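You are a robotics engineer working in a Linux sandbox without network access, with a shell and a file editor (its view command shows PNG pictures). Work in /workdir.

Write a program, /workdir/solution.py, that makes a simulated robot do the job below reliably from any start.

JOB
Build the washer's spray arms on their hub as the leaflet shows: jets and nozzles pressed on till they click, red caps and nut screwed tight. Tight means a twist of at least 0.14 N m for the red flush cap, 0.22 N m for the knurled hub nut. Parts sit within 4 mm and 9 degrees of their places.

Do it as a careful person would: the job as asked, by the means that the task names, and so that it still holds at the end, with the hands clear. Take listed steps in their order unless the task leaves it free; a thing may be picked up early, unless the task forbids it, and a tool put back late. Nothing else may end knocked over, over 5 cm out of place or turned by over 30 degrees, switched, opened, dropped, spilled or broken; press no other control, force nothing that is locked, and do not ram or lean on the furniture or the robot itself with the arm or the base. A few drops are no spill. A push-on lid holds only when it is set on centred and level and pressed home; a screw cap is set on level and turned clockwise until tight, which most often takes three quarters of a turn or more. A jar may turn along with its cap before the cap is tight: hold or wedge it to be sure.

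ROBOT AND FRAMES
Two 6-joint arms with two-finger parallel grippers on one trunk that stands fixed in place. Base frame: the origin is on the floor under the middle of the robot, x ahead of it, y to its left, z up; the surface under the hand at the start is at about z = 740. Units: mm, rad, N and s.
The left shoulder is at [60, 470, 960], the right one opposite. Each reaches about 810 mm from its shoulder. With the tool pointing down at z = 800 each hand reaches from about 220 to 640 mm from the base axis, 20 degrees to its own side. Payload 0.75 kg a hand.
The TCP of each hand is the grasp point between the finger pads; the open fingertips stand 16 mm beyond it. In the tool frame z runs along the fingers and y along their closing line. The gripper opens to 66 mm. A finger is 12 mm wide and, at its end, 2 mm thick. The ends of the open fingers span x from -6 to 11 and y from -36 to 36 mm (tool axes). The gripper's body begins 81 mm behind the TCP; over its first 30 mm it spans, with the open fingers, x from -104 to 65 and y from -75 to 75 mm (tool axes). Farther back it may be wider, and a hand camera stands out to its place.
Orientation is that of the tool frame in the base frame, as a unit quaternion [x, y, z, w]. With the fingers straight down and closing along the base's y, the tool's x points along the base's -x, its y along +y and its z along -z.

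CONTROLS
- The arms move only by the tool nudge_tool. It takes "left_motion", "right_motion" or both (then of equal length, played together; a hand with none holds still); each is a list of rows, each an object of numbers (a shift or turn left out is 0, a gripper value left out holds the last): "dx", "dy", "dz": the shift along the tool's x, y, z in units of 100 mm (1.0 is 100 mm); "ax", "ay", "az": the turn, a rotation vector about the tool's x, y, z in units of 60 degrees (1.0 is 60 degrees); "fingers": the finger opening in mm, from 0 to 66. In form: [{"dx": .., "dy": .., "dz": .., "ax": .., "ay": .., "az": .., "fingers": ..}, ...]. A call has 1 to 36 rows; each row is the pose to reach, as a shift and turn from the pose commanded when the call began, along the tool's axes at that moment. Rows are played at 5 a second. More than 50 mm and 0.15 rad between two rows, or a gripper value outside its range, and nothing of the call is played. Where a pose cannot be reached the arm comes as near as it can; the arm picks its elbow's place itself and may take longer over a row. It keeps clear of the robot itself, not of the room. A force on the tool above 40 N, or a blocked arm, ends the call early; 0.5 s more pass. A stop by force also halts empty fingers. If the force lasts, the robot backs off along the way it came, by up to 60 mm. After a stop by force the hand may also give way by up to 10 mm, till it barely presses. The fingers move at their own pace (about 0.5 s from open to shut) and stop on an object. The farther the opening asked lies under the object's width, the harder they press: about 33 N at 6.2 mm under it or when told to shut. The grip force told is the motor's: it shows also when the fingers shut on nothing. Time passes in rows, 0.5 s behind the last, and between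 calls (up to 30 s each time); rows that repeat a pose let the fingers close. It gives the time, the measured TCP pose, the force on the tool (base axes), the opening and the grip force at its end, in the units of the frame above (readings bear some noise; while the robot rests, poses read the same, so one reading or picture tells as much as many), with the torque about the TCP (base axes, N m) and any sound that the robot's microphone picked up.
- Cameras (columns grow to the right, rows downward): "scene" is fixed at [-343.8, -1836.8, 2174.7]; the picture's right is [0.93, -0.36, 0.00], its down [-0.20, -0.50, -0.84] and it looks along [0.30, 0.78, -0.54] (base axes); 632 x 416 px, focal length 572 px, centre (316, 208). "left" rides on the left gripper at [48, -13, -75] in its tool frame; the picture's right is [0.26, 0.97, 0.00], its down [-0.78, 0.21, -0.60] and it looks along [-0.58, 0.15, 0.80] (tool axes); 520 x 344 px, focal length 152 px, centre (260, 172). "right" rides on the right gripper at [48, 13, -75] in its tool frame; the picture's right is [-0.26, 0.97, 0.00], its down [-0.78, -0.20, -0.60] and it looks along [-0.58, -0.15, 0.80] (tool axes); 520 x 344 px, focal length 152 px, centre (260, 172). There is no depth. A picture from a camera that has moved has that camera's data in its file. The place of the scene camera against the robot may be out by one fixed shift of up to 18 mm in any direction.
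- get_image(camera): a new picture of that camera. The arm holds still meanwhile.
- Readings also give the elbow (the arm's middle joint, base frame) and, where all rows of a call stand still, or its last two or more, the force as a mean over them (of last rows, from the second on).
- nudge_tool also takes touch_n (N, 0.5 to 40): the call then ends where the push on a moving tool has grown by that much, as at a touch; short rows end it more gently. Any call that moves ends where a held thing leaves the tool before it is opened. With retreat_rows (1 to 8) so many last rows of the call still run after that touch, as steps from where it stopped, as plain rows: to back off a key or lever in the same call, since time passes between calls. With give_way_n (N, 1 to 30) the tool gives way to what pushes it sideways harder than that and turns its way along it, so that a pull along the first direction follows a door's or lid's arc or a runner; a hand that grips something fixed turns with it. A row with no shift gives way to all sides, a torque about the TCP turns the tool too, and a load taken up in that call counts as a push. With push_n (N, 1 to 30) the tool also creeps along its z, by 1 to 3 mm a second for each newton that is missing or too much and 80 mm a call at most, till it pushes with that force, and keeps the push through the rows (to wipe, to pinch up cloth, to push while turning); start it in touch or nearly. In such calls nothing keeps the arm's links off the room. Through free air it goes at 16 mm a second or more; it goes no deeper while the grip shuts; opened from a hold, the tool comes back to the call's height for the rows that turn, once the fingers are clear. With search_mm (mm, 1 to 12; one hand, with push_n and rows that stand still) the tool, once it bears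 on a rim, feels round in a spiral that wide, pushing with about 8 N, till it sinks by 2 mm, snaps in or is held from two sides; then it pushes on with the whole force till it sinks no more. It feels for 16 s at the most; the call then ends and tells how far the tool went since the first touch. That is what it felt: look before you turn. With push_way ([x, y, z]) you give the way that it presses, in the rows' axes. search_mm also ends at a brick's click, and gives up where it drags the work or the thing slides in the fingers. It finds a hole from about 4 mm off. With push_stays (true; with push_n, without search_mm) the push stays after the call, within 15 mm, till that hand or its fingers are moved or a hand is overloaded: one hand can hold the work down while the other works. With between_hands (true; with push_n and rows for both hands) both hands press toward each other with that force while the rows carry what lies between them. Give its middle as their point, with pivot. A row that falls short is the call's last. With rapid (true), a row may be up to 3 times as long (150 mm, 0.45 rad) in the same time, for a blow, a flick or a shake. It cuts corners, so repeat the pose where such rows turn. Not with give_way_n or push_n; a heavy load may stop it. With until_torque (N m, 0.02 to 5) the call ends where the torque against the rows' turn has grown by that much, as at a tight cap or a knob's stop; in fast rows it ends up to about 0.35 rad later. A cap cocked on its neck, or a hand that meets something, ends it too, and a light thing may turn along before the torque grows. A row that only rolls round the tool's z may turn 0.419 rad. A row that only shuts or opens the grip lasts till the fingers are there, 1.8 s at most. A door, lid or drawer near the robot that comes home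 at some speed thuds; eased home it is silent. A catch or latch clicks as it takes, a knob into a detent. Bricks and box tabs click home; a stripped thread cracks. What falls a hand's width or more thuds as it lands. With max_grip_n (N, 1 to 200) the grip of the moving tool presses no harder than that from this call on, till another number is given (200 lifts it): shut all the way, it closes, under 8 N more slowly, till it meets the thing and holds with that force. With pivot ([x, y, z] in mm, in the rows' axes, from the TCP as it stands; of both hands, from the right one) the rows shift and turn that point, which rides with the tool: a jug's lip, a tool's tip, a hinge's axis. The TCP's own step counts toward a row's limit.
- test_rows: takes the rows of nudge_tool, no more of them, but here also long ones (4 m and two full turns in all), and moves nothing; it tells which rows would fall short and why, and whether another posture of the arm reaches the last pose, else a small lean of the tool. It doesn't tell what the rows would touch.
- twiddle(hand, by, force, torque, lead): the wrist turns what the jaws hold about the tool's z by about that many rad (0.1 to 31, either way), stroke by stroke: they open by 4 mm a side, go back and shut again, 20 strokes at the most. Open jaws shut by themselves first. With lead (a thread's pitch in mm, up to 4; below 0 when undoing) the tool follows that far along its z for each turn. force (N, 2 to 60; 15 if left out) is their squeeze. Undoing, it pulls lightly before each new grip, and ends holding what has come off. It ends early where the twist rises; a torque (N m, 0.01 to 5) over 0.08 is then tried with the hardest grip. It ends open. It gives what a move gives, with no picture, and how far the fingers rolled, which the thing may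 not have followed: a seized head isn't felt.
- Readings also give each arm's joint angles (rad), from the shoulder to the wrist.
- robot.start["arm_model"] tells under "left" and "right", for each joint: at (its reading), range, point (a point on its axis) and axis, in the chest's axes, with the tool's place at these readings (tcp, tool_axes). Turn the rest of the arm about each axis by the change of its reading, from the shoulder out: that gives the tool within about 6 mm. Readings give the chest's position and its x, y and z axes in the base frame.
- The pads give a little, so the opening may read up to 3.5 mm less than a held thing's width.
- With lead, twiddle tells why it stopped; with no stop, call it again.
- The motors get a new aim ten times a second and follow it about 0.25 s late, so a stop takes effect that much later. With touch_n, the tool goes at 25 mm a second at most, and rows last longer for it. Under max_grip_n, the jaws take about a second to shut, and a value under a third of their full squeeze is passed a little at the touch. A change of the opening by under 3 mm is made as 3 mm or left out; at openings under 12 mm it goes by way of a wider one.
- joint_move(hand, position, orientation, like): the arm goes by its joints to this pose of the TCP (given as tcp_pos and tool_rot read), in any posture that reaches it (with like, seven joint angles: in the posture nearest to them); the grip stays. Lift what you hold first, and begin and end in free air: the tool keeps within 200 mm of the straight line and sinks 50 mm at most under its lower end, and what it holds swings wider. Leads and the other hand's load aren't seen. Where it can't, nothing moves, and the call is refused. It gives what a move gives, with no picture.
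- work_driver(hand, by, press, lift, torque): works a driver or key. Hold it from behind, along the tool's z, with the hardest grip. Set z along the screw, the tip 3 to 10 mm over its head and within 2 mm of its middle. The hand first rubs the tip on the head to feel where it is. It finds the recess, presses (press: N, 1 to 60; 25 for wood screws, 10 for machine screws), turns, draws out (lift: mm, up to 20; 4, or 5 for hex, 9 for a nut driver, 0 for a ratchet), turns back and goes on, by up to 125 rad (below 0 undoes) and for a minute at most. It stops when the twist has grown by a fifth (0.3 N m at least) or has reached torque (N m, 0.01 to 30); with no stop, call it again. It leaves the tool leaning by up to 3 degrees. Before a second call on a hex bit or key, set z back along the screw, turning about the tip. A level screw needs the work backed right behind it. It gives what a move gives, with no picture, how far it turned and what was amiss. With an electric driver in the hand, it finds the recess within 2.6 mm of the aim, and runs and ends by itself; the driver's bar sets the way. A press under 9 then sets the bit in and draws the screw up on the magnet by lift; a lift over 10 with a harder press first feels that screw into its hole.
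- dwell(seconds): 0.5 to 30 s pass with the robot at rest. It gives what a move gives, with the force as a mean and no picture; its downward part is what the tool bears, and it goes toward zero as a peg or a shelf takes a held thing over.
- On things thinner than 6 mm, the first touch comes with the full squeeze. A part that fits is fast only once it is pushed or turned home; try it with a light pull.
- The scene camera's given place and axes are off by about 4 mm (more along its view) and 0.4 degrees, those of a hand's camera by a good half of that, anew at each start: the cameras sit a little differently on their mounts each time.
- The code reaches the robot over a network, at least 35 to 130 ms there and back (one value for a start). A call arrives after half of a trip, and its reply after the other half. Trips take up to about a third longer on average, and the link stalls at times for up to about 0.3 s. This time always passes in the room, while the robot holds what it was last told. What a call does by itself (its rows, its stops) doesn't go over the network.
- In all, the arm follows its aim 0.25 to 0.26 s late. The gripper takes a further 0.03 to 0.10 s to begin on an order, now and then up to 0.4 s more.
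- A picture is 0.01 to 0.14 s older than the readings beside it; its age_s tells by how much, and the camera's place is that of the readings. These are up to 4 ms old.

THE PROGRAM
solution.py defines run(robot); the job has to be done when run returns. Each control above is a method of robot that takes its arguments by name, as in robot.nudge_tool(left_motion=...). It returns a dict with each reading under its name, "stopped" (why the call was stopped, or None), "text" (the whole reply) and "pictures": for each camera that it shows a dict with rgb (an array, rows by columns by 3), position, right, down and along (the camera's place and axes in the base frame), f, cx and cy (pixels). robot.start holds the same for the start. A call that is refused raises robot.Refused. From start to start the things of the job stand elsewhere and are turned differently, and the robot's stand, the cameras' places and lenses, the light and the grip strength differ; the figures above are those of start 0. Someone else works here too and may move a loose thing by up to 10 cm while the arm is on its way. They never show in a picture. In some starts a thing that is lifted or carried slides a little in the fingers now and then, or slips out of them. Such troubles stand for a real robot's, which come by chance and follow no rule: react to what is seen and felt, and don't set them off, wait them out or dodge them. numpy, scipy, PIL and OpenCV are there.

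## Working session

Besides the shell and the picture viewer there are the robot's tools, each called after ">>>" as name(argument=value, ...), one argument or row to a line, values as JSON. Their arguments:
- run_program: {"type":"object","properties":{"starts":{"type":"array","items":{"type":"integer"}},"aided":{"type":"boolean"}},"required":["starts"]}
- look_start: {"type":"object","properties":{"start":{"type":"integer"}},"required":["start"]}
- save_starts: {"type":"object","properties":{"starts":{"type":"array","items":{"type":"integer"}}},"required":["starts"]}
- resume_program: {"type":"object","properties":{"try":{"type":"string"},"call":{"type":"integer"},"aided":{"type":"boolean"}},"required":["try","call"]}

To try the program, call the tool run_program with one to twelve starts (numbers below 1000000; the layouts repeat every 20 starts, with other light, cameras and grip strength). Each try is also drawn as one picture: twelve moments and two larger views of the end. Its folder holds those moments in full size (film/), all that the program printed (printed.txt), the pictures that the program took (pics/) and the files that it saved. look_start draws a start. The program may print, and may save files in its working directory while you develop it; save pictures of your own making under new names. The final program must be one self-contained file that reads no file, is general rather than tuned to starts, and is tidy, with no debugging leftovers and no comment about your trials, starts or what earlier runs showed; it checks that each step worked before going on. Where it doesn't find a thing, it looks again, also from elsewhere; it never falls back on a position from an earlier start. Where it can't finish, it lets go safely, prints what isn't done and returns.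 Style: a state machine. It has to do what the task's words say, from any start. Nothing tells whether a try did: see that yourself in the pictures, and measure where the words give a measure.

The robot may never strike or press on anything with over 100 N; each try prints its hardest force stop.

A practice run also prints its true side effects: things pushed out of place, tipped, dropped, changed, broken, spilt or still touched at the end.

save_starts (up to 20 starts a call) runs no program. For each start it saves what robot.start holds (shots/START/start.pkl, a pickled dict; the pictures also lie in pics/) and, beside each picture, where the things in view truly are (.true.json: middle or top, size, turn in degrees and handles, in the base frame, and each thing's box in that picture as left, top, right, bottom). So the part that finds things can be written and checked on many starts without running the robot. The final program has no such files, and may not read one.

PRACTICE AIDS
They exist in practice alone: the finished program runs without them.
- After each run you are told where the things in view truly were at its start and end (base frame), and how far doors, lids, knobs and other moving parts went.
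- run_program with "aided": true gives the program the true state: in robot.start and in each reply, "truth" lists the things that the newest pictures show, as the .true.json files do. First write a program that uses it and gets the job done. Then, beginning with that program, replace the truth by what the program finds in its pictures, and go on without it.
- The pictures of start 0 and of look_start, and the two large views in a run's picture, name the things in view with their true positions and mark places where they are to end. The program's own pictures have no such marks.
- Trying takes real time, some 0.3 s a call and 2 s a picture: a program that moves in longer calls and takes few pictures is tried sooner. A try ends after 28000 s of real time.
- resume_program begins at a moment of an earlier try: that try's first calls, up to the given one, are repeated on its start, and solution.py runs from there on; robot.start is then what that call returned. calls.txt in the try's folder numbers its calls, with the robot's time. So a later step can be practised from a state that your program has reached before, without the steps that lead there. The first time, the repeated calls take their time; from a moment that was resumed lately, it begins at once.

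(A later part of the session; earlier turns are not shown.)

```bash
cd /workdir && ls && cat mk.sh && wc -l src/*.py && cat src/g_job.py
```

```text
ba.py
ba2.py
cal1.py
cal2.py
ck.py
dv.py
e1.py
e2.py
e3.py
e4.py
ed.py
ev.py
ev2.py
fake.py
fing.py
geo.py
ins.py
jb.py
kin.py
kp.py
lay.py
ld.py
ld2.py
lib0.py
lib1.py
lv.py
mk.sh
mkcases.py
mkres.py
mont.py
nl.py
nutcases.py
nutfit.py
old
orth.py
pics
pr.py
pr28.py
proud.py
pv.py
runs
rv.py
servo.py
shots
sj.py
sj2.py
sl.py
so.py
solution.py
src
st.py
start0
sv2.py
t1.py
t2.py
tb.py
tb2.py
tilts.py
tp.py
tplan.py
tr.py
tt.py
tv.py
tv2.py
tv3.py
v
vis0.py
yw.py
#!/bin/sh
cd /workdir
cat src/a_kin.py src/b_hand.py src/c_parts.py src/d_view.py src/e_survey.py src/f_plan.py src/g_job.py > solution.py
[ "$1" = final ] || cat src/x_rec.py >> solution.py
python3 -c "import ast;ast.parse(open('solution.py').read())" && wc -l solution.py
  125 src/a_kin.py
  204 src/b_hand.py
  161 src/c_parts.py
  267 src/d_view.py
  181 src/e_survey.py
  129 src/f_plan.py
  742 src/g_job.py
   13 src/t_noise.py
   10 src/t_survey.py
   59 src/x_rec.py
 1891 total


# ---------------------------------------------------------------- the job

# Poses of the left hand (x, y, z, heading, tilt) that show its half of the bench, and swings and tilts that show the hub.
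BENCH_POSES = ((330, 120, 960, -60, 0), (400, 60, 940, -30, 20), (380, -40, 930, -80, 30), (470, 160, 960, -70, 5),
               (560, 110, 930, -25, 35), (430, 180, 920, 5, 45), (570, 300, 950, -60, 10), (620, 450, 940, 10, 15),
               (450, 360, 960, 40, 0), (450, 560, 960, -10, -10), (310, 480, 960, 30, -5), (300, 280, 950, -20, -15))
HUB_POSES = ((0, 15), (-40, 35), (0, 50), (50, 35), (30, 10))
SEARCH_STEPS = [(0, 0)] + [(r * math.cos(a), r * math.sin(a)) for r, count in ((1.9, 6), (3.6, 11))
                           for a in np.arange(count) * 2 * math.pi / count]
# Where a part is aimed at its peg, landing by landing: mm ahead and to the left of the place that is seen.
AIMS = [(0, 0), (0, 0), (-1.3, 0), (1.3, 0), (0, 1.3), (0, -1.3), (0, 0), (-1.5, 1.5), (1.5, -1.5), (-1.5, -1.5), (1.5, 1.5)]
ATTEMPTS = 15                                               # setbacks at one seat
ASTRAY = 110.0                                              # mm by which a part may be off the work area
PIECE = rad(16)                                             # of a turning stroke, between two readings of the twist
PROUD = {JET: 1.0, NOZZLE: 5.0, CAP: 2.5, NUT: 7.5}         # mm above its seat, before it is pressed or screwed
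RIM = {JET: 5.5, NOZZLE: 11.5, CAP: 5.5}                    # mm above its seat, from where on it may stand on the rim
PITCH = {CAP: 0.85, NUT: 1.25}                              # mm a turn
HOME = 2.8                                                  # mm above its seat, up to which a part counts as home
LEAN = rad(5)                                               # up to which a part counts as upright
SKEW = rad(0.8)                                             # up to which an arm counts as straight
PLAY = {WASH_ARM: 0.05, RINSE_ARM: 0.12}                    # rad by which an arm tips on the shaft


class Seat:
    """A place in the assembly: on the hub, or along the arm that sits in the seat host."""

    def __init__(self, kind, height, entry, host=None, offset=0.0, turn=0.0):
        self.kind, self.height, self.entry = kind, height, entry
        self.host, self.offset, self.turn = host, offset, turn
        self.part, self.done, self.failures = None, False, 0
        self.landings, self.squarings, self.turned, self.shunned = 0, 0, 0.0, set()

    def on(self, carrier):
        return Thing(self.kind, carrier.at([self.offset, 0, self.height]), carrier.yaw + self.turn)


def leaflet():
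    """The seats in the order in which the leaflet fills them."""
    wash, rinse = Seat(WASH_ARM, 39, SHAFT_TOP, turn=math.pi / 2), Seat(RINSE_ARM, 89, SHAFT_TOP)
    return [Seat(RING, 30, SHAFT_TOP), wash, *[Seat(JET, 24, 33, wash, x) for x in JET_PEGS],
            *[Seat(CAP, 24, 33, wash, x) for x in CAP_STUDS], Seat(SPACER, 63, SHAFT_TOP), rinse,
            *[Seat(NOZZLE, 16, 24, rinse, x) for x in NOZZLE_PEGS], Seat(RING, 105, SHAFT_TOP), Seat(NUT, 114, STUD_TOP)]


class Job:
    """The state machine. Each state is a method that returns the next state, or None at the end."""

    def __init__(self, robot):
        self.robot = robot
        self.hands = [Hand(robot, "left"), Hand(robot, "right")]
        self.cameras = {hand: Camera(hand) for hand in self.hands}
        self.hand = self.hands[0]
        self.seats = leaflet()
        self.seat = self.seats[0]
        self.hub, self.loose = None, []
        self.part = self.move = self.hold = None
        self.local = self.place = None
        self.reviewed, self.unaligned = True, [seat for seat in self.seats[::-1] if seat.kind.long]

    def run(self):
        state = self.survey
        while state:
            try:
                state = state()
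            except (Setback, self.robot.Refused) as trouble:
                print(f"{self.seat.kind.name}: {trouble}")
                self.seat.failures += 1
                state = None if state == self.finish else self.finish if self.seat.failures > ATTEMPTS + 4 else self.recover
        self.report()

    # ------------------------------------------------------------ what is where

    def carrier(self, seat):
        return seat.host.part if seat.host else self.hub

    def straight_place(self, seat):
        return seat.on(seat.host.on(self.hub) if seat.host else self.hub)

    def measure(self, views, host):
        """The hub, or the arm in the seat host, as pictures taken near it show it."""
        if host:
            return measure_carrier(views, host.part, [seat for seat in self.seats if seat.done and seat.host is host])
        hub = measure_carrier(views, self.hub, [])
        for arm in [seat for seat in self.seats if seat.done and seat.kind.long][-1:]:
            hub.p[:2] = (hub.p[:2] + self.measure(views, arm).p[:2]) / 2
        return hub

    def mounted(self):
        return [seat.part for seat in self.seats if seat.part]

    def obstacles(self, without=None):
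        """The blocks that a hand has to keep clear of, to take the part without: other parts, the hub,
        the robot's own stand, and wherever the leaflet may be."""
        stand = [(0, 0, 1, 0, 185, 650, 0, 840)]
        if self.hub is None:
            return np.array(stand + [(600, 0, 1, 0, 400, 800, 0, TABLE + STUD_TOP)], float)
        x, y = self.hub.p[:2]
        card = np.array([(x + 335 + 35 * step, y, 1, 0, 100, 300, 0, TABLE + 60 + 72 * step) for step in range(4)])
        if without:
            card = card[gaps(without.p[None], card)[0][0] > 45]
        things = [thing for thing in [self.hub] + self.loose + self.mounted() if thing is not without]
        return np.vstack([blocks_of(things), card, stand])

    # ------------------------------------------------------------ getting about

    def shortfall(self, tcp, R):
        """How much higher the working hand, with what it holds, has to be to pass a pose safely."""
        points = hand_points(66)[::3]
        if self.hold:
            points = np.vstack([points, self.hold.kind.underside @ self.hold.R.T + self.hold.p])
        points = points @ R.T + tcp
        level, upright = gaps(points, self.obstacles(self.part if self.hold else None))
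        return max(0.0, TABLE + 35 - points[:, 2].min(), (22 - upright - 3 * np.maximum(level - 35, 0)).max())

    def go(self, p, R, **options):
        """Takes the working hand to a pose, no higher over the bench than it has to."""
        self.hand.travel(self.hand.within_reach(p, R), R, self.shortfall, **options)

    def back_off(self):
        """Draws the working hand straight up into free air."""
        hand = self.hand
        path = hand.rise(hand.q, max(self.shortfall(*hand.pose()), 15))
        hand.goal = hand.pose(path[-1])
        hand.drive(path, free=False)
        hand.anchor()

    def park(self):
        self.go(np.array([300.0, 520.0 * self.hand.side, 1000.0]), tool_axes(0, 0))

    def use(self, hand):
        if hand is not self.hand:
            self.park()
            self.hand = hand

    def shoot(self):
        return self.cameras[self.hand].shoot()

    def carry(self, p, heading, **options):
        self.hand.line(*self.hold.tool_pose(p, heading), **options)

    def held_at(self):
        return self.hold.part_pose(*self.hand.pose())[0]

    def let_go(self):
        """Opens the fingers and draws them up past the part."""
        kind, self.hold = self.hold.kind, None
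        self.hand.relax(rest=0)
        self.hand.set_fingers(kind.jaws)
        p, R = self.hand.goal
        self.hand.line(self.hand.within_reach(p + UP * (kind.height + 12), R), step=8)

    # ------------------------------------------------------------ states

    def look_from(self, hand, poses):
        self.use(hand)
        views = []
        for p, R in poses:
            if hand.angles(hand.within_reach(p, R), R) is not None:
                self.go(p, R, fingers=66, rest=2)
                views.append(self.shoot())
        return views

    def pose_to_see(self, hand, p, swing, tilt, distance):
        """A pose from which the hand's camera has a place in plain view, short of the fingers."""
        heading = hand.azimuth(p) + rad(swing)
        R = tool_axes(heading, rad(tilt))
        tcp = p - distance * tool_axes(heading, rad(tilt + 8))[:, 2] - R @ self.cameras[hand].mount
        return np.r_[tcp[:2], max(tcp[2], TABLE + STUD_TOP + 45)], R

    def view_bench(self):
        """Pictures of the whole bench from both hands, turned a little further at each attempt."""
        turn = 12 * ((self.seat.failures + 1) % 3 - 1)
        return [view for hand in sorted(self.hands, key=lambda hand: hand is not self.hand) for view in self.look_from(
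            hand, [(np.array([x, y * hand.side, z], float), tool_axes(rad(heading + turn) * hand.side, rad(tilt)))
                   for x, y, z, heading, tilt in BENCH_POSES])]

    def survey(self):
        """Looks the bench over with both hands, calibrates them and lists the parts."""
        for self.hand in self.hands:
            self.hand.anchor()
            self.park()
        views = self.view_bench()
        for camera in self.cameras.values():
            own = [view for view in views if view.camera is camera]
            camera.learn_white(own)
            camera.learn_mount(own[:6])
        middle = find_hub(views)[0].p
        for hand in self.hands:
            views += self.look_from(hand, [self.pose_to_see(hand, middle, swing * hand.side, tilt, 270) for swing, tilt in HUB_POSES])
        self.hub = calibrate(self.hands, views)
        for hand in self.hands:
            hand.goal = hand.pose()
        self.loose = take_stock(views, self.hub, [], [seat.kind for seat in self.seats])
        return self.choose

    def choose(self):
        """Picks the next seat, a part for it and a way to bring it there."""
        self.seat = seat = next((seat for seat in self.seats if not seat.done), None)
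        if seat is None:
            self.seat = self.seats[-1]
            return self.align if self.unaligned else self.finish
        if seat.failures >= ATTEMPTS:
            return self.finish
        self.part = seat.part
        if seat.part:
            return self.search
        if seat.kind is not NOZZLE and not self.reviewed:
            return self.review
        if seat.kind.long and self.clear_the_way():
            return self.fetch
        parts = [part for part in self.loose if part.kind is seat.kind]
        if not parts:
            raise Setback("none is in sight")
        lift = max(seat.entry + 20 - seat.height, 30)
        goal = Options(self.hands, seat.on(self.carrier(seat)), self.obstacles(), lift)
        goal.ways = {way: (1.5 * cost + 2 * (way in seat.shunned), heading) for way, (cost, heading) in goal.ways.items()}
        picks = {part: Options(self.hands, part, self.obstacles(part)) for part in parts}
        moves = {part: picks[part].move_to(goal) for part in parts}
        self.part = min(parts, key=lambda part: (moves[part].cost, picks[part].cost()))
        self.move = moves[self.part]
        if self.move.cost > 5 + goal.cost():
            self.move = cheapest([self.move, self.by_way_of_bench(picks[self.part], goal)])
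        if self.move.cost == math.inf:
            raise Setback("no hand can bring it to its place")
        return self.fetch

    def free_places(self, part):
        """Places on the bench with room for a part, also once both arms are on the hub."""
        others = [thing for thing in [self.hub] + self.loose if thing is not part]
        arms = [self.straight_place(seat) for seat in self.seats if seat.kind.long and seat.kind is not part.kind]
        places = []
        for x, y in itertools.product(np.arange(-185, 130, 35), np.arange(-400, 401, 40)):
            for yaw in np.arange(0, math.pi, rad(15)) if part.kind.long else [0.0]:
                place = Thing(part.kind, self.hub.at([x, y, 0]), yaw)
                rim = place.at(part.kind.underside) - self.hub.p
                if rim[:, 0].min() > 205 - self.hub.p[0] and rim[:, 0].max() < 220 and abs(rim[:, 1]).max() < 500 and norm(place.p - part.p) > 30:
                    above = self.mounted() if part.kind.long else arms
                    place.match = min(room_around(place, others), room_around(place, above), 45)
                    if place.match > 14:
                        places.append(place)
        return places

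    def by_way_of_bench(self, pick, goal=None):
        """A move that puts a part down where it is easy to take, for goal if one is given."""
        takers = [hand for (hand, _), (cost, _) in (goal or pick).ways.items() if cost < (goal or pick).cost() + 2]
        givers = [hand for (hand, _), (cost, _) in pick.ways.items() if cost < pick.cost() + 2]

        def unhandiness(place):
            reach = [min(self.wrist_reach(hand, place) for hand in hands or self.hands) for hands in (givers, takers)]
            return max(*reach, 430) - 2 * place.match

        moves = []
        for place in sorted(self.free_places(pick.place), key=unhandiness)[:24 if pick.place.kind.long else 6]:
            there = Options(self.hands, place, self.obstacles(pick.place))
            move = pick.move_to(there)
            moves.append(move._replace(cost=move.cost + 4 + (there.move_to(goal).cost if goal else there.cost())))
        return cheapest(moves)

    @staticmethod
    def wrist_reach(hand, place):
        """How far from the shoulder the wrist is when the hand, somewhat tilted, takes a part."""
        away = (place.p - shoulder(hand.side))[:2]
        if not place.kind.long:
            return norm(away) - 110
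        return min(norm(away + sign * 110 * place.R[:2, 0]) for sign in (1, -1))

    def clear_the_way(self):
        """Plans to move a loose part that would be hard to reach once the next arm is on the hub and fitted out."""
        arm = [self.straight_place(seat) for seat in self.seats if self.seat in (seat, seat.host)]
< truncated lines 357-521 >
... 2])
        p = pivot + from_rotvec(about * tip) @ (seat.on(swung).p + UP * proud - pivot) + UP * 18 * tip
        for share in (1, 0.7, 0.4, 0):
            R = from_rotvec(about * tip * share) @ self.hold.tool_pose(p, self.move.place_heading)[1]
            q = self.hand.angles(p - R @ self.hold.p, R, self.hand.q[3])
            if q is not None and q[2] > 0.5:
                break
        return p - R @ self.hold.p, R

    def bear_down(self, newtons):
        """Pushes the held part onto the tipped arm. Gives how far it then is from sitting home."""
        hand, tip = self.hand, PLAY[self.seat.host.kind]
        home = self.on_peg(0, tip)[0]
        outward = (self.place.p - self.hub.p) * [1, 1, 0] / abs(self.seat.offset)
        hand.follow([self.on_peg(max((hand.pose()[0] - home)[2] - 0.5, -5), tip)], push=-newtons * (UP + tip * outward),
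                    rest=2, free=False, way=[0, 1, 0, 0, 0, 0])
        return hand.pose()[0] - home

    def land(self):
        """Lowers the held part onto its peg or stud, and on till the arm has tipped as far as its play allows."""
        seat = self.seat
        proud, play = PROUD[seat.kind], PLAY[seat.host.kind]
        self.hand.follow([self.on_peg(height, 0) for height in np.arange(proud, seat.entry - seat.height + 2, 3)[::-1]]
                         + [self.on_peg(proud, tip) for tip in np.linspace(0, play, 5)[1:]] + [self.on_peg(proud - 1.5, play)],
                         rest=2, free=False)
        self.bear_down(4)
        return self.bear_down(4)[2]

    def comes_off(self):
        """Tries the held part with a light pull."""
        self.hand.relax(rest=0)
        self.hand.line(self.hand.goal[0] + UP * (self.place.p[2] + 28 - self.held_at()[2]), step=5, rest=2, free=False)
        return self.hand.miss()[2] > -8

    def set_on(self):
        """Sets a part on its peg or stud and makes sure that it does not stand on the rim."""
        kind = self.seat.kind
        self.seat.landings += 1
        if self.land() > RIM[kind]:
            if self.comes_off():
                raise Setback("it stood on the rim")
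            self.land()
        if kind is not CAP:
            return self.press
        self.install()
        self.level_arm(self.place.p + UP * PROUD[CAP], self.move.place_heading)
        return self.tighten

    def clicked(self):
        return self.seat.kind in (JET, NOZZLE) and any(sound in self.hand.heard for sound in ("snap", "click"))

    def press(self):
        """Presses a jet or a nozzle on, ever harder, till it clicks. A nozzle that stays high is off centre;
        one that goes aside or too deep is slipping off its peg."""
        seat, nozzle = self.seat, self.seat.kind is NOZZLE
        self.reviewed &= not nozzle
        for newtons in (8, 12, 16, 19) if nozzle else (8, 12, 16, 19, 22):
            miss = self.bear_down(newtons)
            if self.clicked():
                self.install()
                self.level_arm(self.place.p, self.move.place_heading)
                return self.check
            self.hold.strained = nozzle and (miss[2] < -2 or norm(miss[:2]) > 5 or newtons == 19)
            if self.hold.strained or nozzle and newtons == 12 and miss[2] > 5.5 + 0.5 * seat.landings:
                break
        raise Setback("it did not click")

    def level_arm(self, p, heading):
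        """Leads an arm back, by the part held on it near p, to lie level and straight, and lets go."""
        seat = self.seat
        across = seat.host.on(self.hub).R[:, 1]
        self.carry(p + across * (across @ (self.straight_place(seat).p - p)), heading, step=3, free=False)
        self.swing_arm(seat)
        self.let_go()

    def swing_arm(self, seat):
        """Notes that the arm under a seat has followed the part held on it."""
        arm, lever = seat.host.part, (self.held_at() - self.hub.p) * np.sign(seat.offset)
        arm.R = rot_z(math.atan2(lever[1], lever[0]))
        for other in self.seats:
            if other.part and other.host is seat.host:
                other.part.p = other.on(arm).p

    def plan_strokes(self, seat, sweeps):
        """The hold, first heading and sweep that suit a seated part best."""
        place, blocks = seat.on(self.carrier(seat)), self.obstacles(seat.part)
        plans = []
        for sweep in sweeps:
            for (hand, tilt), (cost, heading) in Options(self.hands, place, blocks, 30, sweep).ways.items():
                plans.append((cost + 6 / (sweep + 0.1) + (hand is not self.hand), Hold(hand, place.kind, tilt), heading, sweep))
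        cost, *plan = min(plans, key=lambda plan: plan[0])
        if cost == math.inf:
            raise Setback("no hand can take hold of it")
        return plan

    def straddle(self, part, hold, heading):
        """Brings the open fingers round a part of the assembly."""
        self.use(hold.hand)
        self.go(*hold.tool_pose(part.p + UP * 30, heading), fingers=part.kind.jaws, rest=2)
        sight([self.shoot()], part, 5 if self.seat.host else 2, 1.0)
        self.hand.line(*hold.tool_pose(part.p, heading), step=5)

    def stroke(self, heading, sweep, stiff):
        """Turns the held part clockwise in short pieces till it resists. Gives the twist after each piece."""
        hand, middle, twists = self.hand, self.held_at(), []
        while len(twists) < round(sweep / PIECE):
            headings = heading - PIECE * (len(twists) + np.array([1, 2, 3]) / 3)
            hand.follow([self.hold.tool_pose(middle, h) for h in headings], rest=0, free=False)
            twists.append(hand.torque[2])
            if twists[-1] > stiff and len(twists) > 1 or abs(hand.miss() @ rot_z(headings[-1])[:, 0]) > 4:
                break
        return twists

    def tighten(self):
        """Turns a cap or the nut stroke by stroke till it resists, and does so again under a fresh grip."""
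        seat, part = self.seat, self.seat.part
        plan, first, sweep = self.plan_strokes(seat, (8 * PIECE, 6 * PIECE, 3 * PIECE))
        hand, floor, resisted = plan.hand, seat.on(self.carrier(seat)).p[2], False

        def height():
            return floor + max(PROUD[part.kind] - PITCH[part.kind] * seat.turned / (2 * math.pi), 0)

        part.p[2] = height()
        self.straddle(part, plan, first)
        while seat.turned < 2 * math.pi * (PROUD[part.kind] / PITCH[part.kind] + 3 + seat.failures):
            part.p[2] = height()
            sight([self.shoot()], part, 3.5 if seat.host else 2, 0.5)
            hand.goal = plan.tool_pose(part.p, first)
            hand.settle(1.8, 2)
            self.grip(Hold(hand, part.kind, plan.tilt), part.p)
            stiff = 0.11 + 0.005 * hand.squeeze
            twists = self.stroke(first, sweep, stiff)
            turned = len(twists) * PIECE
            seat.turned += turned
            part.p = self.held_at()
            if seat.host:
                self.swing_arm(seat)
            if resisted and twists[-1] > stiff and len(twists) <= 3:
                hand.relax(rest=0)
                if seat.host:
                    self.level_arm(np.r_[part.p[:2], floor], yaw_tilt(hand.goal[1])[0])
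                else:
                    self.let_go()
                return self.check
            resisted = twists[-1] > stiff
            self.hold = None
            hand.relax(rest=0)
            hand.set_fingers(part.kind.jaws, 2)
            back = np.linspace(first - turned, first, 2 * len(twists) + 1)[1:]
            hand.follow([plan.tool_pose(part.p, heading) for heading in back])
        raise Setback("it does not get tight")

    def check(self):
        """Looks whether the part sits on its seat."""
        seat = self.seat
        place = seat.on(self.carrier(seat))
        seen = Thing(seat.kind, place.p, place.yaw)
        if not sight([self.shoot()], seen, 4 if seat.host else 1.5, 3) or seen.p[2] > place.p[2] + 3.5:
            raise Setback("it is not seen sitting home")
        seat.part.p, seat.part.R = place.p, seen.R
        seat.done = True
        return self.choose

    def standing(self, views, seat):
        """The part that pictures show on a seat, or None, and how far it stands proud of it."""
        place = seat.on(self.measure(views, seat.host) if seat.host else self.hub)
        found = find_on_axis(views, place, seat.entry - seat.height + 8)
        return found, found.p[2] - place.p[2] if found else math.inf

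    def review(self):
        """Looks from three sides whether the nozzles sit home and upright; work on one can lift its neighbours."""
        seats = [seat for seat in self.seats if seat.kind is NOZZLE]
        for half in (seats[:3], seats[3:]):
            self.seat, self.part = half[1], half[1].part
            views = self.look_around(self.part.p, 160)
            for seat in half:
                found, proud = self.standing(views, seat)
                seat.done = proud < HOME and found.lean < LEAN
        self.reviewed = True
        return self.choose

    def square_up(self):
        """Squeezes a part on its seat along the way that it leans, which stands it upright."""
        seat, part = self.seat, self.part
        seat.squarings += 1
        blocks, across = self.obstacles(part), math.atan2(part.R[0, 2], -part.R[1, 2])
        holds = [Hold(hand, part.kind, tilt) for hand in self.hands for tilt in TILTS]
        plans = [(hold.cost(part.p, across + turn, blocks, 30) + (hold.hand is not self.hand) + 12 * math.sin(turn) ** 2,
                  hold, across + turn) for hold in holds for turn in np.radians(np.arange(0, 360, 15))]
        cost, hold, heading = min(plans, key=lambda plan: plan[0])
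        if cost == math.inf:
            raise Setback("no hand can take hold of it")
        self.straddle(part, hold, heading)
        self.hand.settle(1.6)
        self.grip(hold, part.p)
        self.let_go()
        return self.search

    def align(self):
        """Looks at an arm from above one end and, while it is askew within its play, leads it straight by that end."""
        self.seat = seat = self.unaligned.pop()
        self.part, straight = seat.part, seat.on(self.hub)
        lever = seat.kind.length / 2 - 45
        plans = [(cost + (hand is not self.hand), Hold(hand, seat.kind, tilt), heading, end)
                 for end in (straight.R[:, 0] * lever, -straight.R[:, 0] * lever)
                 for (hand, tilt), (cost, heading) in Options(
                     self.hands, Thing(seat.kind, straight.p + end, straight.yaw), self.obstacles(seat.part)).ways.items()]
        cost, hold, heading, end = min(plans, key=lambda plan: plan[0])
        if cost == math.inf:
            return self.choose
        self.use(hold.hand)
        hand = self.hand
        for _ in range(3):
            self.go(*hold.tool_pose(straight.p + end + UP * 55, heading), fingers=seat.kind.jaws, rest=2)
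            seen = self.measure([self.shoot()], seat)
            if abs(wrap(seen.yaw - straight.yaw, math.pi)) < SKEW:
                break
            hand.line(*hold.tool_pose(seen.p + end, heading), step=6)
            hand.set_fingers(0, 4)
            self.hold, aim = hold, seen.p + end
            for _ in range(3):
                miss = (self.held_at() - seen.p - end) @ straight.R[:, 1]
                if abs(miss) > 0.7:
                    aim = aim - miss * straight.R[:, 1]
                    self.carry(aim, heading, rest=2, free=False)
            self.let_go()
        return self.choose

    def recover(self):
        """Backs away from a setback, and goes on with the part in the hand or looks for it."""
        seat, hand = self.seat, self.hand
        hand.relax()
        if self.hold and not seat.part:
            self.part.p = np.r_[self.held_at()[:2], TABLE]
            if self.clicked():
                self.install()
        if seat.part or not self.holds_on():
            self.hold = None
            hand.set_fingers(self.part.kind.jaws if self.part else 66)
        self.back_off()
        if self.hub is None:
            return self.survey if seat.failures < ATTEMPTS else self.finish
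        if self.hold:
            again = seat.failures % 6 and seat.failures < ATTEMPTS and self.move.place.p[2] > TABLE + 5
            return self.line_up if again and not self.hold.strained else self.set_aside
        return self.search

    def look_around(self, p, distance, tilt=30):
        hand = self.hand if norm(p - shoulder(self.hand.side)) < 700 else self.hands[int(p[1] < 0)]
        turn = 17 * ((self.seat.failures + 1) % 3 - 1)
        return self.look_from(hand, [self.pose_to_see(hand, p, swing + turn, tilt, distance) for swing in (0, 50, -50)])

    def find_loose(self, views, kind):
        """Looks in pictures for one more part on the bench, with the assembly blanked out."""
        for view, thing in itertools.product(views, [self.hub] + self.mounted()):
            view.mask(thing.at(thing.kind.hull))
        return take_stock(views, self.hub, self.loose, [kind], ASTRAY)

    def search(self):
        """Looks for a part: on its seat, then near where it was, then all over the bench."""
        seat = self.seat
        self.part = part = self.part or Thing(seat.kind, self.hub.p)
        if seat.failures >= ATTEMPTS:
            return self.finish
        if part in self.loose:
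            self.loose.remove(part)
        place = seat.on(self.carrier(seat))
        if part.kind is seat.kind and norm((part.p - place.p)[:2]) < 25:
            found, proud = self.standing(self.look_around(place.p, 160), seat)
            if found:
                part.p, part.R = found.p, found.R
                return self.square_up if found.lean > LEAN and seat.squarings < 3 else self.take_up(proud)
        seat.part = None
        found = (self.find_loose(self.look_around(np.r_[part.p[:2], TABLE], 290, 15), part.kind)
                 or self.find_loose(self.view_bench(), part.kind))
        if not found:
            raise Setback("it was not found again")
        self.loose += found
        return self.choose

    def take_up(self, proud):
        """Goes on with a part that was found on its seat, standing proud of it by so much."""
        seat = self.seat
        if seat.kind in PITCH and proud < PROUD[seat.kind] + 3.5:
            seat.part = self.part
            return self.tighten
        if seat.kind is RING or proud < HOME and (seat.part or not seat.host):
            seat.part, seat.done = self.part, True
        else:
            seat.part = None
            self.loose.append(self.part)
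        return self.choose

    def finish(self):
        """Lets go, clears the work and says how far the job has got."""
        if self.hold:
            self.let_go()
        self.park()
        return None

    def report(self):
        missing = [seat.kind.name for seat in self.seats if not seat.done]
        print("Not done: " + ", ".join(missing) if missing else "The spray arms are built.")


def run(robot):
    Job(robot).run()
```

```bash
cd /workdir && sed -n 236,425p src/g_job.py
```

```text
                place = Thing(part.kind, self.hub.at([x, y, 0]), yaw)
                rim = place.at(part.kind.underside) - self.hub.p
                if rim[:, 0].min() > 205 - self.hub.p[0] and rim[:, 0].max() < 220 and abs(rim[:, 1]).max() < 500 and norm(place.p - part.p) > 30:
                    above = self.mounted() if part.kind.long else arms
                    place.match = min(room_around(place, others), room_around(place, above), 45)
                    if place.match > 14:
                        places.append(place)
        return places

    def by_way_of_bench(self, pick, goal=None):
        """A move that puts a part down where it is easy to take, for goal if one is given."""
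        takers = [hand for (hand, _), (cost, _) in (goal or pick).ways.items() if cost < (goal or pick).cost() + 2]
        givers = [hand for (hand, _), (cost, _) in pick.ways.items() if cost < pick.cost() + 2]

        def unhandiness(place):
            reach = [min(self.wrist_reach(hand, place) for hand in hands or self.hands) for hands in (givers, takers)]
            return max(*reach, 430) - 2 * place.match

        moves = []
        for place in sorted(self.free_places(pick.place), key=unhandiness)[:24 if pick.place.kind.long else 6]:
            there = Options(self.hands, place, self.obstacles(pick.place))
            move = pick.move_to(there)
            moves.append(move._replace(cost=move.cost + 4 + (there.move_to(goal).cost if goal else there.cost())))
        return cheapest(moves)

    @staticmethod
    def wrist_reach(hand, place):
        """How far from the shoulder the wrist is when the hand, somewhat tilted, takes a part."""
        away = (place.p - shoulder(hand.side))[:2]
        if not place.kind.long:
            return norm(away) - 110
        return min(norm(away + sign * 110 * place.R[:2, 0]) for sign in (1, -1))

    def clear_the_way(self):
        """Plans to move a loose part that would be hard to reach once the next arm is on the hub and fitted out."""
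        arm = [self.straight_place(seat) for seat in self.seats if self.seat in (seat, seat.host)]
        for part in self.loose:
            if part.kind is not self.seat.kind and room_around(part, arm) < 90:
                blocks = np.vstack([self.obstacles(part), blocks_of(arm) + [0, 0, 0, 0, 0, 0, 3, 0]])
                if room_around(part, arm) < 8 or Options(self.hands, part, blocks).cost() > 8:
                    self.part, self.move = part, self.by_way_of_bench(Options(self.hands, part, self.obstacles(part)))
                    if self.move.cost < math.inf:
                        return True
        return False

    def fetch(self):
        """Looks at the part from two heights, takes it and lifts it."""
        part, hold, hand = self.part, self.move.hold, self.move.hold.hand
        kind, planned = part.kind, Thing(part.kind, part.p, part.yaw)
        self.use(hand)

        def pose(height):
            turned = wrap(part.yaw - planned.yaw, math.pi) if kind.long else 0.0
            return hold.tool_pose(part.p + UP * height, self.move.pick_heading + turned)

        self.go(*pose(kind.height + 55), fingers=kind.jaws, rest=2)
        views = [self.shoot()]
        if not sight(views, part):
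            raise Setback(f"the {kind.name} is not where it was")
        if norm(part.p - planned.p) > 8 or abs(wrap(part.yaw - planned.yaw)) > 0.1:
            return self.choose
        hand.line(*pose(kind.height + 14), rest=2)
        views.append(self.shoot())
        if not sight(views, part):
            raise Setback(f"the {kind.name} is not where it was")
        hand.line(*pose(5), step=6)
        hand.line(*pose(0), step=3)
        hand.settle(1.6)
        self.grip(hold, part.p)
        hand.line(hand.goal[0] + UP * 15, step=5, rest=0)
        return self.put_down if self.move.place.p[2] < TABLE + 5 else self.line_up

    def grip(self, hold, p):
        """Shuts the fingers on a part that stands at p."""
        hand, kind = hold.hand, hold.kind
        hand.set_fingers(0, 4)
        if not kind.width - 4 < hand.opening < kind.width + 1.5:
            raise Setback(f"the fingers shut to {hand.opening:.0f} mm")
        tcp, R = hand.pose()
        hold.p = R.T @ (p - tcp) * [1, 0, 1]
        hold.taken = hold.p, hold.R
        self.hold, hand.heard = hold, ""
        hand.relax(rest=0)

    def holds_on(self):
        return self.hold is not None and self.hand.opening > self.hold.kind.width - 6

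    def look_at_load(self):
        """Takes a picture, reads from it how the part sits in the fingers, and blanks the part out."""
        if not self.holds_on():
            raise Setback("it has left the fingers")
        view, hold = self.shoot(), self.hold
        tcp, R = view.tool
        taken, upright = tcp + R @ hold.taken[0], R @ hold.taken[1]
        axes = block_diag(upright, R)
        doubt = axes @ np.diag(np.array([1.2, 1.2, 1.1, 0.015, 0.05, 0.015]) ** 2) @ axes.T
        fits = []
        for slid in (0, 4, -4, 8, -8, 12, 16):
            part = Thing(hold.kind, taken - UP * slid)
            part.R = upright
            adjust([view], [part], (6, 4, 3, 2, 1.5), [doubt], [WOBBLE * 1e-4])
            fits.append((part.match - 0.1 * (slid != 0) - 0.01 * norm(part.p - taken + UP * slid) ** 2, part))
            if fits[-1][0] > 0.8:
                break
        part = max(fits, key=lambda fit: fit[0])[1]
        hold.seen = part.match > (0.4 if hold.kind.long else 0.45)
        if hold.seen:
            hold.p, hold.R = R.T @ (part.p - tcp), R.T @ part.R
        view.mask(part.at(hold.kind.hull))
        return view

    def set_aside(self):
        """Finds room on the bench for the part in the hand."""
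        hold, blocks = self.hold, self.obstacles(self.part)
        self.seat.shunned.add((hold.hand, hold.tilt))
        places = sorted(self.free_places(self.part), key=lambda place: self.wrist_reach(hold.hand, place) - 3 * place.match)
        self.move = cheapest(Move(cost, hold, heading, place, heading)
                             for place in places[:30] for cost, heading in [hold.best_heading(place, blocks)])
        if self.move.cost == math.inf:
            raise Setback("there is no room to put it down")
        return self.put_down

    def put_down(self):
        place, heading = self.move.place, self.move.place_heading
        self.go(*self.hold.tool_pose(place.p + UP * 25, heading), rest=2)
        self.look_at_load()
        for height in (5, -1.5) if self.hold.seen else (17, 11, 5, -1.5):
            if not self.hand.blocked():
                self.carry(place.p + UP * height, heading, step=4, free=False)
        self.part.p, self.part.R = np.r_[self.held_at()[:2], TABLE], rot_z(heading)
        self.let_go()
        return self.choose

    def line_up(self):
        """Looks at the seat from two heights and centres the part over it."""
        seat, hand, heading = self.seat, self.hand, self.move.place_heading
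        local = carrier = self.carrier(seat)
        top = (seat.entry if seat.host else STUD_TOP) - seat.height
        aside = rot_z(heading) @ [0, 55 * hand.side, 0] if seat.kind.long else np.zeros(3)
        views = []
        for offset in (aside + UP * (top + (28 if seat.kind.long else 42)), UP * (top + 14)):
            p, R = self.hold.tool_pose(seat.on(local).p + offset, heading)
            if views:
                hand.line(hand.within_reach(p, R), R, rest=2)
            else:
                self.go(p, R, rest=2)
            views.append(self.look_at_load())
            if not self.hold.sound():
                seat.failures += 1
                return self.set_aside
            local = self.measure(views, seat.host)
        if seat.host:
            carrier.R = local.R
            local.p = local.p + rot_z(heading) @ [*AIMS[seat.landings % len(AIMS)], 0]
        self.local, self.place = local, seat.on(local)
        self.carry(self.place.p + UP * (seat.entry - seat.height + 4), heading, step=5)
        hand.settle(1.3)
        if hand.blocked():
            raise Setback("it meets something above its seat")
        return self.set_on if seat.host else self.slide_on

    def slide_on(self):
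        """Leads a part down the shaft or the stud, feeling round if it lands on the rim."""
        seat, hand, heading = self.seat, self.hand, self.move.place_heading
        mouth, bottom = self.place.p + UP * (seat.entry - seat.height), self.place.p[2] + PROUD.get(seat.kind, 0)
        depth = min(11.0, mouth[2] - bottom)
        for step in SEARCH_STEPS:
            p, R = self.hold.tool_pose(mouth + [*step, -depth], heading)
            if any(step):
                hand.come_down(p, R, depth + 6, rest=2, free=False)
            else:
                hand.line(p, R, step=3, rest=2, free=False)
            if self.held_at()[2] < mouth[2] - 0.57 * depth:
                break
        else:
            raise Setback("it does not go on")
        axis, before = self.held_at()[:2], math.inf
        while bottom + 2 < self.held_at()[2] < before - 4:
            before = self.held_at()[2]
            self.carry(np.r_[axis, max(before - 14, bottom - 1.5)], heading, step=3.5, free=False)
        if self.held_at()[2] > bottom + 9:
            self.hold.strained = True
            raise Setback("it jams on the shaft")
        seat.done = seat.kind is RING and self.held_at()[2] < bottom + 4 and self.holds_on()
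        self.install()
        self.let_go()
        return self.tighten if seat.kind is NUT else self.choose if seat.done else self.check

    def install(self):
        place = self.seat.on(self.carrier(self.seat))
```

```bash
cd /workdir && cat src/a_kin.py src/b_hand.py
```

```text
import copy
import functools
import itertools
import math
from typing import NamedTuple

import cv2
import numpy as np
from scipy.linalg import block_diag
from scipy.spatial.transform import Rotation

TABLE = 740.0
UP = np.array([0.0, 0.0, 1.0])
rad = math.radians


# ---------------------------------------------------------------- arm model

UPPER_ARM = np.array([59.55, 0.0, 300.0])
FOREARM = 300.0
WRIST_TO_TCP = 199.8


def rot_x(a):
    c, s = math.cos(a), math.sin(a)
    return np.array([[1, 0, 0], [0, c, -s], [0, s, c]])


def rot_y(a):
    c, s = math.cos(a), math.sin(a)
    return np.array([[c, 0, s], [0, 1, 0], [-s, 0, c]])


def rot_z(a):
    c, s = math.cos(a), math.sin(a)
    return np.array([[c, -s, 0], [s, c, 0], [0, 0, 1]])


def from_rotvec(v):
    return cv2.Rodrigues(np.asarray(v, float))[0]


def to_rotvec(R):
    return Rotation.from_matrix(R).as_rotvec()


def wrap(angle, period=2 * math.pi):
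    return (angle + period / 2) % period - period / 2


def norm(v):
    return float(np.linalg.norm(v))


def tool_axes(yaw, tilt):
    """Fingers down, then swung up by tilt toward the heading yaw; the jaws close level."""
    return rot_z(yaw) @ rot_y(math.pi - tilt)


def yaw_tilt(R):
    yaw = math.atan2(-R[0, 1], R[1, 1])
    return yaw, math.atan2(R[0, 2] * math.cos(yaw) + R[1, 2] * math.sin(yaw), -R[2, 2])


def shoulder(side):
    return np.array([60.0, 470.0 * side, 960.0])


def chain(side, q):
    """The TCP's pose, and each joint's axis with a point on it."""
    R0 = rot_z(-side * q[0])
    R1 = R0 @ rot_y(q[1])
    R2 = R1 @ rot_y(q[2])
    R3 = R2 @ rot_z(-side * q[3])
    R = R3 @ rot_y(q[4]) @ rot_z(-side * q[5])
    base = shoulder(side)
    elbow = base + R1 @ UPPER_ARM
    wrist = elbow + R2[:, 2] * FOREARM
    axes = np.array([-side * UP, R0[:, 1], R0[:, 1], -side * R2[:, 2], R3[:, 1], -side * R[:, 2]])
    return wrist + R[:, 2] * WRIST_TO_TCP, R, axes, np.array([base, base, elbow, wrist, wrist, wrist])


def forward(side, q):
    return chain(side, q)[:2]


def inverse(side, p, R, roll=0.0):
    """Joint angles for a pose, elbow up and forearm rolled nearest to roll; None out of reach."""
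    w = p - R[:, 2] * WRIST_TO_TCP - shoulder(side)
    upper, bend = norm(UPPER_ARM), math.atan2(UPPER_ARM[0], UPPER_ARM[2])
    c = (w @ w - upper ** 2 - FOREARM ** 2) / (2 * upper * FOREARM)
    if abs(c) > 1:
        return None
    e, heading = math.acos(c), math.atan2(w[1], w[0])
    q1 = (math.atan2(math.hypot(w[0], w[1]), w[2]) - bend
          - math.atan2(FOREARM * math.sin(e), upper + FOREARM * math.cos(e)))
    M = (rot_z(heading) @ rot_y(q1 + e + bend)).T @ R
    q3 = roll + wrap(-side * math.atan2(M[1, 2], M[0, 2]) - roll, math.pi)
    M = rot_z(side * q3) @ M
    return np.array([-side * heading, q1, e + bend, q3, math.atan2(M[0, 2], M[2, 2]),
                     -side * math.atan2(M[1, 0], M[1, 1])])


def jacobian(side, q, point=None):
    """Rows 0-2: mm that a point of the tool moves per rad; rows 3-5: the tool's turn."""
    p, _, axes, points = chain(side, q)
    return np.vstack([np.cross(axes, (p if point is None else point) - points).T, axes.T])


def gravity_torque(side, q):
    _, R, axes, points = chain(side, q)
    torque = np.zeros(6)
    for last, kg, centre in ((1, 0.8, (points[1] + points[2]) / 2), (2, 0.8, (points[2] + points[3]) / 2),
                             (5, 1.0, points[3] + 80 * R[:, 2])):
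        arm = (centre - points[:last + 1]) / 1000
        torque[:last + 1] += 9.81 * kg * (axes[:last + 1, 1] * arm[:, 0] - axes[:last + 1, 0] * arm[:, 1])
    return torque


def fit_angles(side, q, p, R, lever):
    """Sharpens the coarse joint readings by a finer reading of the tool's pose."""
    p0, R0 = forward(side, q)
    J = jacobian(side, q) * np.array([1, 1, 1, lever, lever, lever])[:, None]
    miss = np.r_[p - p0, to_rotvec(R @ R0.T) * lever]
    return q + np.linalg.solve(J.T @ J + 60.0 ** 2 * np.eye(6), J.T @ miss)


# ---------------------------------------------------------------- moving a hand

PAD = np.array([3.5, 0.0, 11.0])                         # middle of the pads' ends, tool frame
STIFFNESS = np.array([48, 260, 227, 78, 80, 12.0])       # N m per rad of each joint's servo
SAG = np.array([0, 2.4, 2.2, 15, 13, 0]) * 1e-3          # rad per N m of gravity
FRICTION = np.array([4, 11, 6.5, 1.5, 1, 1.5]) * 1e-3    # rad by which a joint trails its command
LEARNING = np.array([0.6, 0.6, 0.5, 0.4, 0.35, 0.4])     # share of a joint's miss that is corrected
JOINT_RANGE = np.array([[-2.9, -1.7, 0.36, -2.9, -1.7, -2.9], [2.9, 1.19, 2.9, 2.9, 2.1, 2.9]])


class Setback(Exception):
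    """A step did not go as planned."""


def true_pose(side, q, errors):
    """The TCP's pose at the motor angles q, given the arm's errors: 6 joint offsets, 4 joint
    compliances, 3 shifts and 2 leans of its foot, and 3 turns of its camera."""
    p, R = forward(side, q + joint_errors(side, q, errors))
    lean = from_rotvec([*errors[13:15], 0])
    return shoulder(side) + errors[10:13] + lean @ (p - shoulder(side)), lean @ R


def joint_errors(side, q, errors):
    return errors[:6] + np.r_[0, errors[6:10], 0] * gravity_torque(side, q)


class Hand:
    """One arm, steered joint by joint with its sag and friction allowed for."""

    def __init__(self, robot, name):
        self.robot, self.name = robot, name
        self.side = 1 if name == "left" else -1
        self.errors = np.zeros(18)
        self.way = np.zeros(6)
        self.forth, self.back = FRICTION.copy(), -FRICTION
        self.heard, self.adrift = "", True
        self.read(robot.start)
        self.command = self.q - SAG * gravity_torque(self.side, self.q)
        self.goal = self.pose()

    def read(self, reply):
        def reading(key):
            return np.array(reply[f"{self.name}_{key}"], float)

        axes = Rotation.from_quat(reading("tool_rot")).as_matrix()
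        self.q = fit_angles(self.side, reading("joint angles")[[0, 1, 3, 4, 5, 6]],
                            reading("tcp_pos"), axes, 100)
        self.force = reading("mean force" if f"{self.name}_mean force" in reply else "force")
        self.torque = reading("wrist_torque")
        self.opening, self.squeeze = float(reading("opening")), float(reading("finger_force"))
        self.heard += str(reply.get("heard", ""))

    def pose(self, q=None):
        return true_pose(self.side, self.q if q is None else q, self.errors)

    def angles(self, p, R, roll=0.0):
        """Motor angles that truly bring the TCP to a pose; None where there are none."""
        lean, foot = from_rotvec([*self.errors[13:15], 0]), shoulder(self.side)
        q = inverse(self.side, foot + lean.T @ (p - foot - self.errors[10:13]), lean.T @ R, roll)
        if q is None:
            return None
        q = q - joint_errors(self.side, q - joint_errors(self.side, q, self.errors), self.errors)
        return q if (q > JOINT_RANGE[0]).all() and (q < JOINT_RANGE[1]).all() else None

    def azimuth(self, p):
        return math.atan2(p[1] - shoulder(self.side)[1], p[0] - shoulder(self.side)[0])

    def send(self, commands, fingers=None, **options):
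        """Plays joint commands as rows of the tool."""
        p0, R0 = forward(self.side, self.command)
        rows = []
        for q in commands:
            p, R = forward(self.side, q)
            step = np.r_[R0.T @ (p - p0) / 100, to_rotvec(R0.T @ R) / rad(60)]
            rows.append(dict(zip(("dx", "dy", "dz", "ax", "ay", "az"), step.tolist())))
            if fingers is not None:
                rows[-1]["fingers"] = float(np.clip(fingers, 0, 66))
        reply = self.robot.nudge_tool(**{f"{self.name}_motion": rows}, **options)
        self.read(reply)
        self.command = commands[-1]
        if reply["stopped"]:
            self.command, self.goal = self.q - SAG * gravity_torque(self.side, self.q), self.pose()
            self.adrift = True
            raise Setback(f"the {self.name} hand was stopped: {reply['stopped'][:90]}")

    def drive(self, path, fingers=None, rest=1, push=None, free=True, way=None, **options):
        """Leads the joints along a path, each ahead by what it trails in the way it goes. With push,
        the pads bear on with that force. In free air, what is missing at the end corrects that lead."""
        commands, last, previous, turned_at = [], self.q, self.command, self.q
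        for q in path:
            moves = abs(q - last) > 0.0025
            now = np.where(moves, np.sign(q - last), self.way) if way is None else np.array(way, float)
            turned_at = np.where(now != self.way, last, turned_at)
            self.way, last = now, np.where(moves, q, last)
            lead = (self.forth * (1 + now) + self.back * (1 - now)) / 2
            command = q - SAG * gravity_torque(self.side, q) + lead
            if push is not None:
                p, R = forward(self.side, q)
                command += jacobian(self.side, q, p + R @ PAD)[:3].T @ push / 1000 / STIFFNESS
            (p0, R0), (p1, R1) = forward(self.side, previous), forward(self.side, command)
            steps = 1 + int(max(norm(p1 - p0) / 40, norm(to_rotvec(R0.T @ R1)) / 0.13,
                                abs(command - previous).max() / 0.2))
            commands += list(np.linspace(previous, command, steps + 1)[1:])
            previous = command
        commands += [previous] * rest
        for i in range(0, len(commands), 36):
            self.send(commands[i:i + 36], fingers, **options)
        if free:
            lesson = np.clip(path[-1] - self.q, -0.012, 0.012) * LEARNING * (abs(path[-1] - turned_at) > 0.007)
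            self.forth = np.clip(self.forth + lesson * (self.way > 0), FRICTION - 0.012, FRICTION + 0.012)
            self.back = np.clip(self.back + lesson * (self.way < 0), -FRICTION - 0.012, 0.012 - FRICTION)

    def angles_after(self, last, p, R):
        """The angles for a pose that follow on the angles last. A straight wrist is a chance to unwind."""
        return self.angles(p, R, last[3] if abs(last[4]) > 0.1 else 0.0)

    def track(self, poses, last):
        path = []
        for p, R in poses:
            last = self.angles_after(last, p, R)
            if last is None:
                raise Setback(f"the {self.name} hand cannot reach {p.round()}")
            path.append(last)
        return path

    def follow(self, poses, **options):
        path = self.track(poses, self.q)
        self.goal = poses[-1]
        self.drive([q for q in path[:-1] if abs(q[4]) > 0.1] + path[-1:], **options)

    def line(self, p, R=None, step=10.0, **options):
        p0, R0 = self.goal
        turn = np.zeros(3) if R is None else to_rotvec(R0.T @ R)
        steps = max(1, math.ceil(max(norm(p - p0) / step, norm(turn) / 0.1)))
        self.follow([(p0 + (p - p0) * s, R0 @ from_rotvec(turn * s))
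                     for s in np.linspace(0, 1, steps + 1)[1:]], **options)

    def within_reach(self, p, R):
        """The position nearest to p, toward the shoulder or away from it, that the hand reaches with these axes."""
        wrist = (p - R[:, 2] * WRIST_TO_TCP - shoulder(self.side)) * [1, 1, 0]
        way = wrist / norm(wrist) * (-1 if norm(wrist) > 260 else 1)
        return next((p + by * way for by in range(0, 240, 3) if self.angles(p + by * way, R) is not None), p)

    def rise(self, q, by):
        """Joint path straight up from the angles q, as far as the reach allows."""
        (p, R), path = self.pose(q), [q]
        for dz in np.linspace(0, by, math.ceil(by / 25) + 1)[1:]:
            q = self.angles_after(path[-1], self.within_reach(p + UP * dz, R), R)
            if q is not None and (abs(q[4]) > 0.15 or dz == by):
                path.append(q)
        return path

    def travel(self, p, R, shortfall, **options):
        """Goes up, across by the joints, and straight down to a pose.
        shortfall(p, R) tells how much higher the hand has to be to pass a pose safely."""
        up = self.rise(self.q, shortfall(*self.pose()))
        down = self.rise(*self.track([(p, R)], np.zeros(6)), shortfall(p, R))[::-1]
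        steps = math.ceil(max(abs(down[0] - up[-1]) * [25, 25, 18, 9, 12, 9]))
        across = np.linspace(up[-1], down[0], steps + 1)[1:-1]
        for _ in range(2):
            poses = [self.pose(q) for q in across]
            lifts = np.array([shortfall(*pose) for pose in poses])
            for i, q in enumerate(across):
                lift = max(lifts - 18 * np.maximum(abs(np.arange(len(lifts)) - i) - 1, 0))
                q[1] -= lift / max(norm((poses[i][0] - shoulder(self.side))[:2]), 250)
        self.goal = p, R
        self.drive(up[1:] + list(across) + down, **options)

    def miss(self):
        return self.pose()[0] - self.goal[0]

    def blocked(self):
        return self.miss()[2] > 3.5 and self.force[2] > 8

    def come_down(self, p, R, run_up=8.0, **options):
        """Reaches a pose from run_up above it, with every joint under way."""
        above, q = self.track([(self.within_reach(p + UP * run_up, R), R), (p, R)], self.q)
        start = np.where(abs(above - q) > 0.008, above, q - 0.008 * np.where(self.way < 0, -1, 1))
        self.goal = p, R
        self.drive([start, *np.linspace(start, q, 2 + int(run_up / 4))], **options)

    def settle(self, tolerance, tries=3):
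        for _ in range(tries):
            if norm(self.miss() * [1, 1, 0.5]) < tolerance or self.blocked():
                break
            self.come_down(*self.goal)

    def set_fingers(self, opening, rest=3):
        self.send([self.command] * rest, opening)

    def relax(self, **options):
        """Takes the load off the joints where they stand."""
        self.goal = self.pose()
        self.drive([self.q], free=False, way=np.zeros(6), **options)

    def anchor(self):
        """Tells the robot, in free air, which pose counts as commanded, if a stop has left that in doubt."""
        if self.adrift:
            p, R = forward(self.side, self.command)
            self.read(self.robot.joint_move(hand=self.name, position=p.tolist(),
                                            orientation=Rotation.from_matrix(R).as_quat().tolist()))
            self.adrift = False
```

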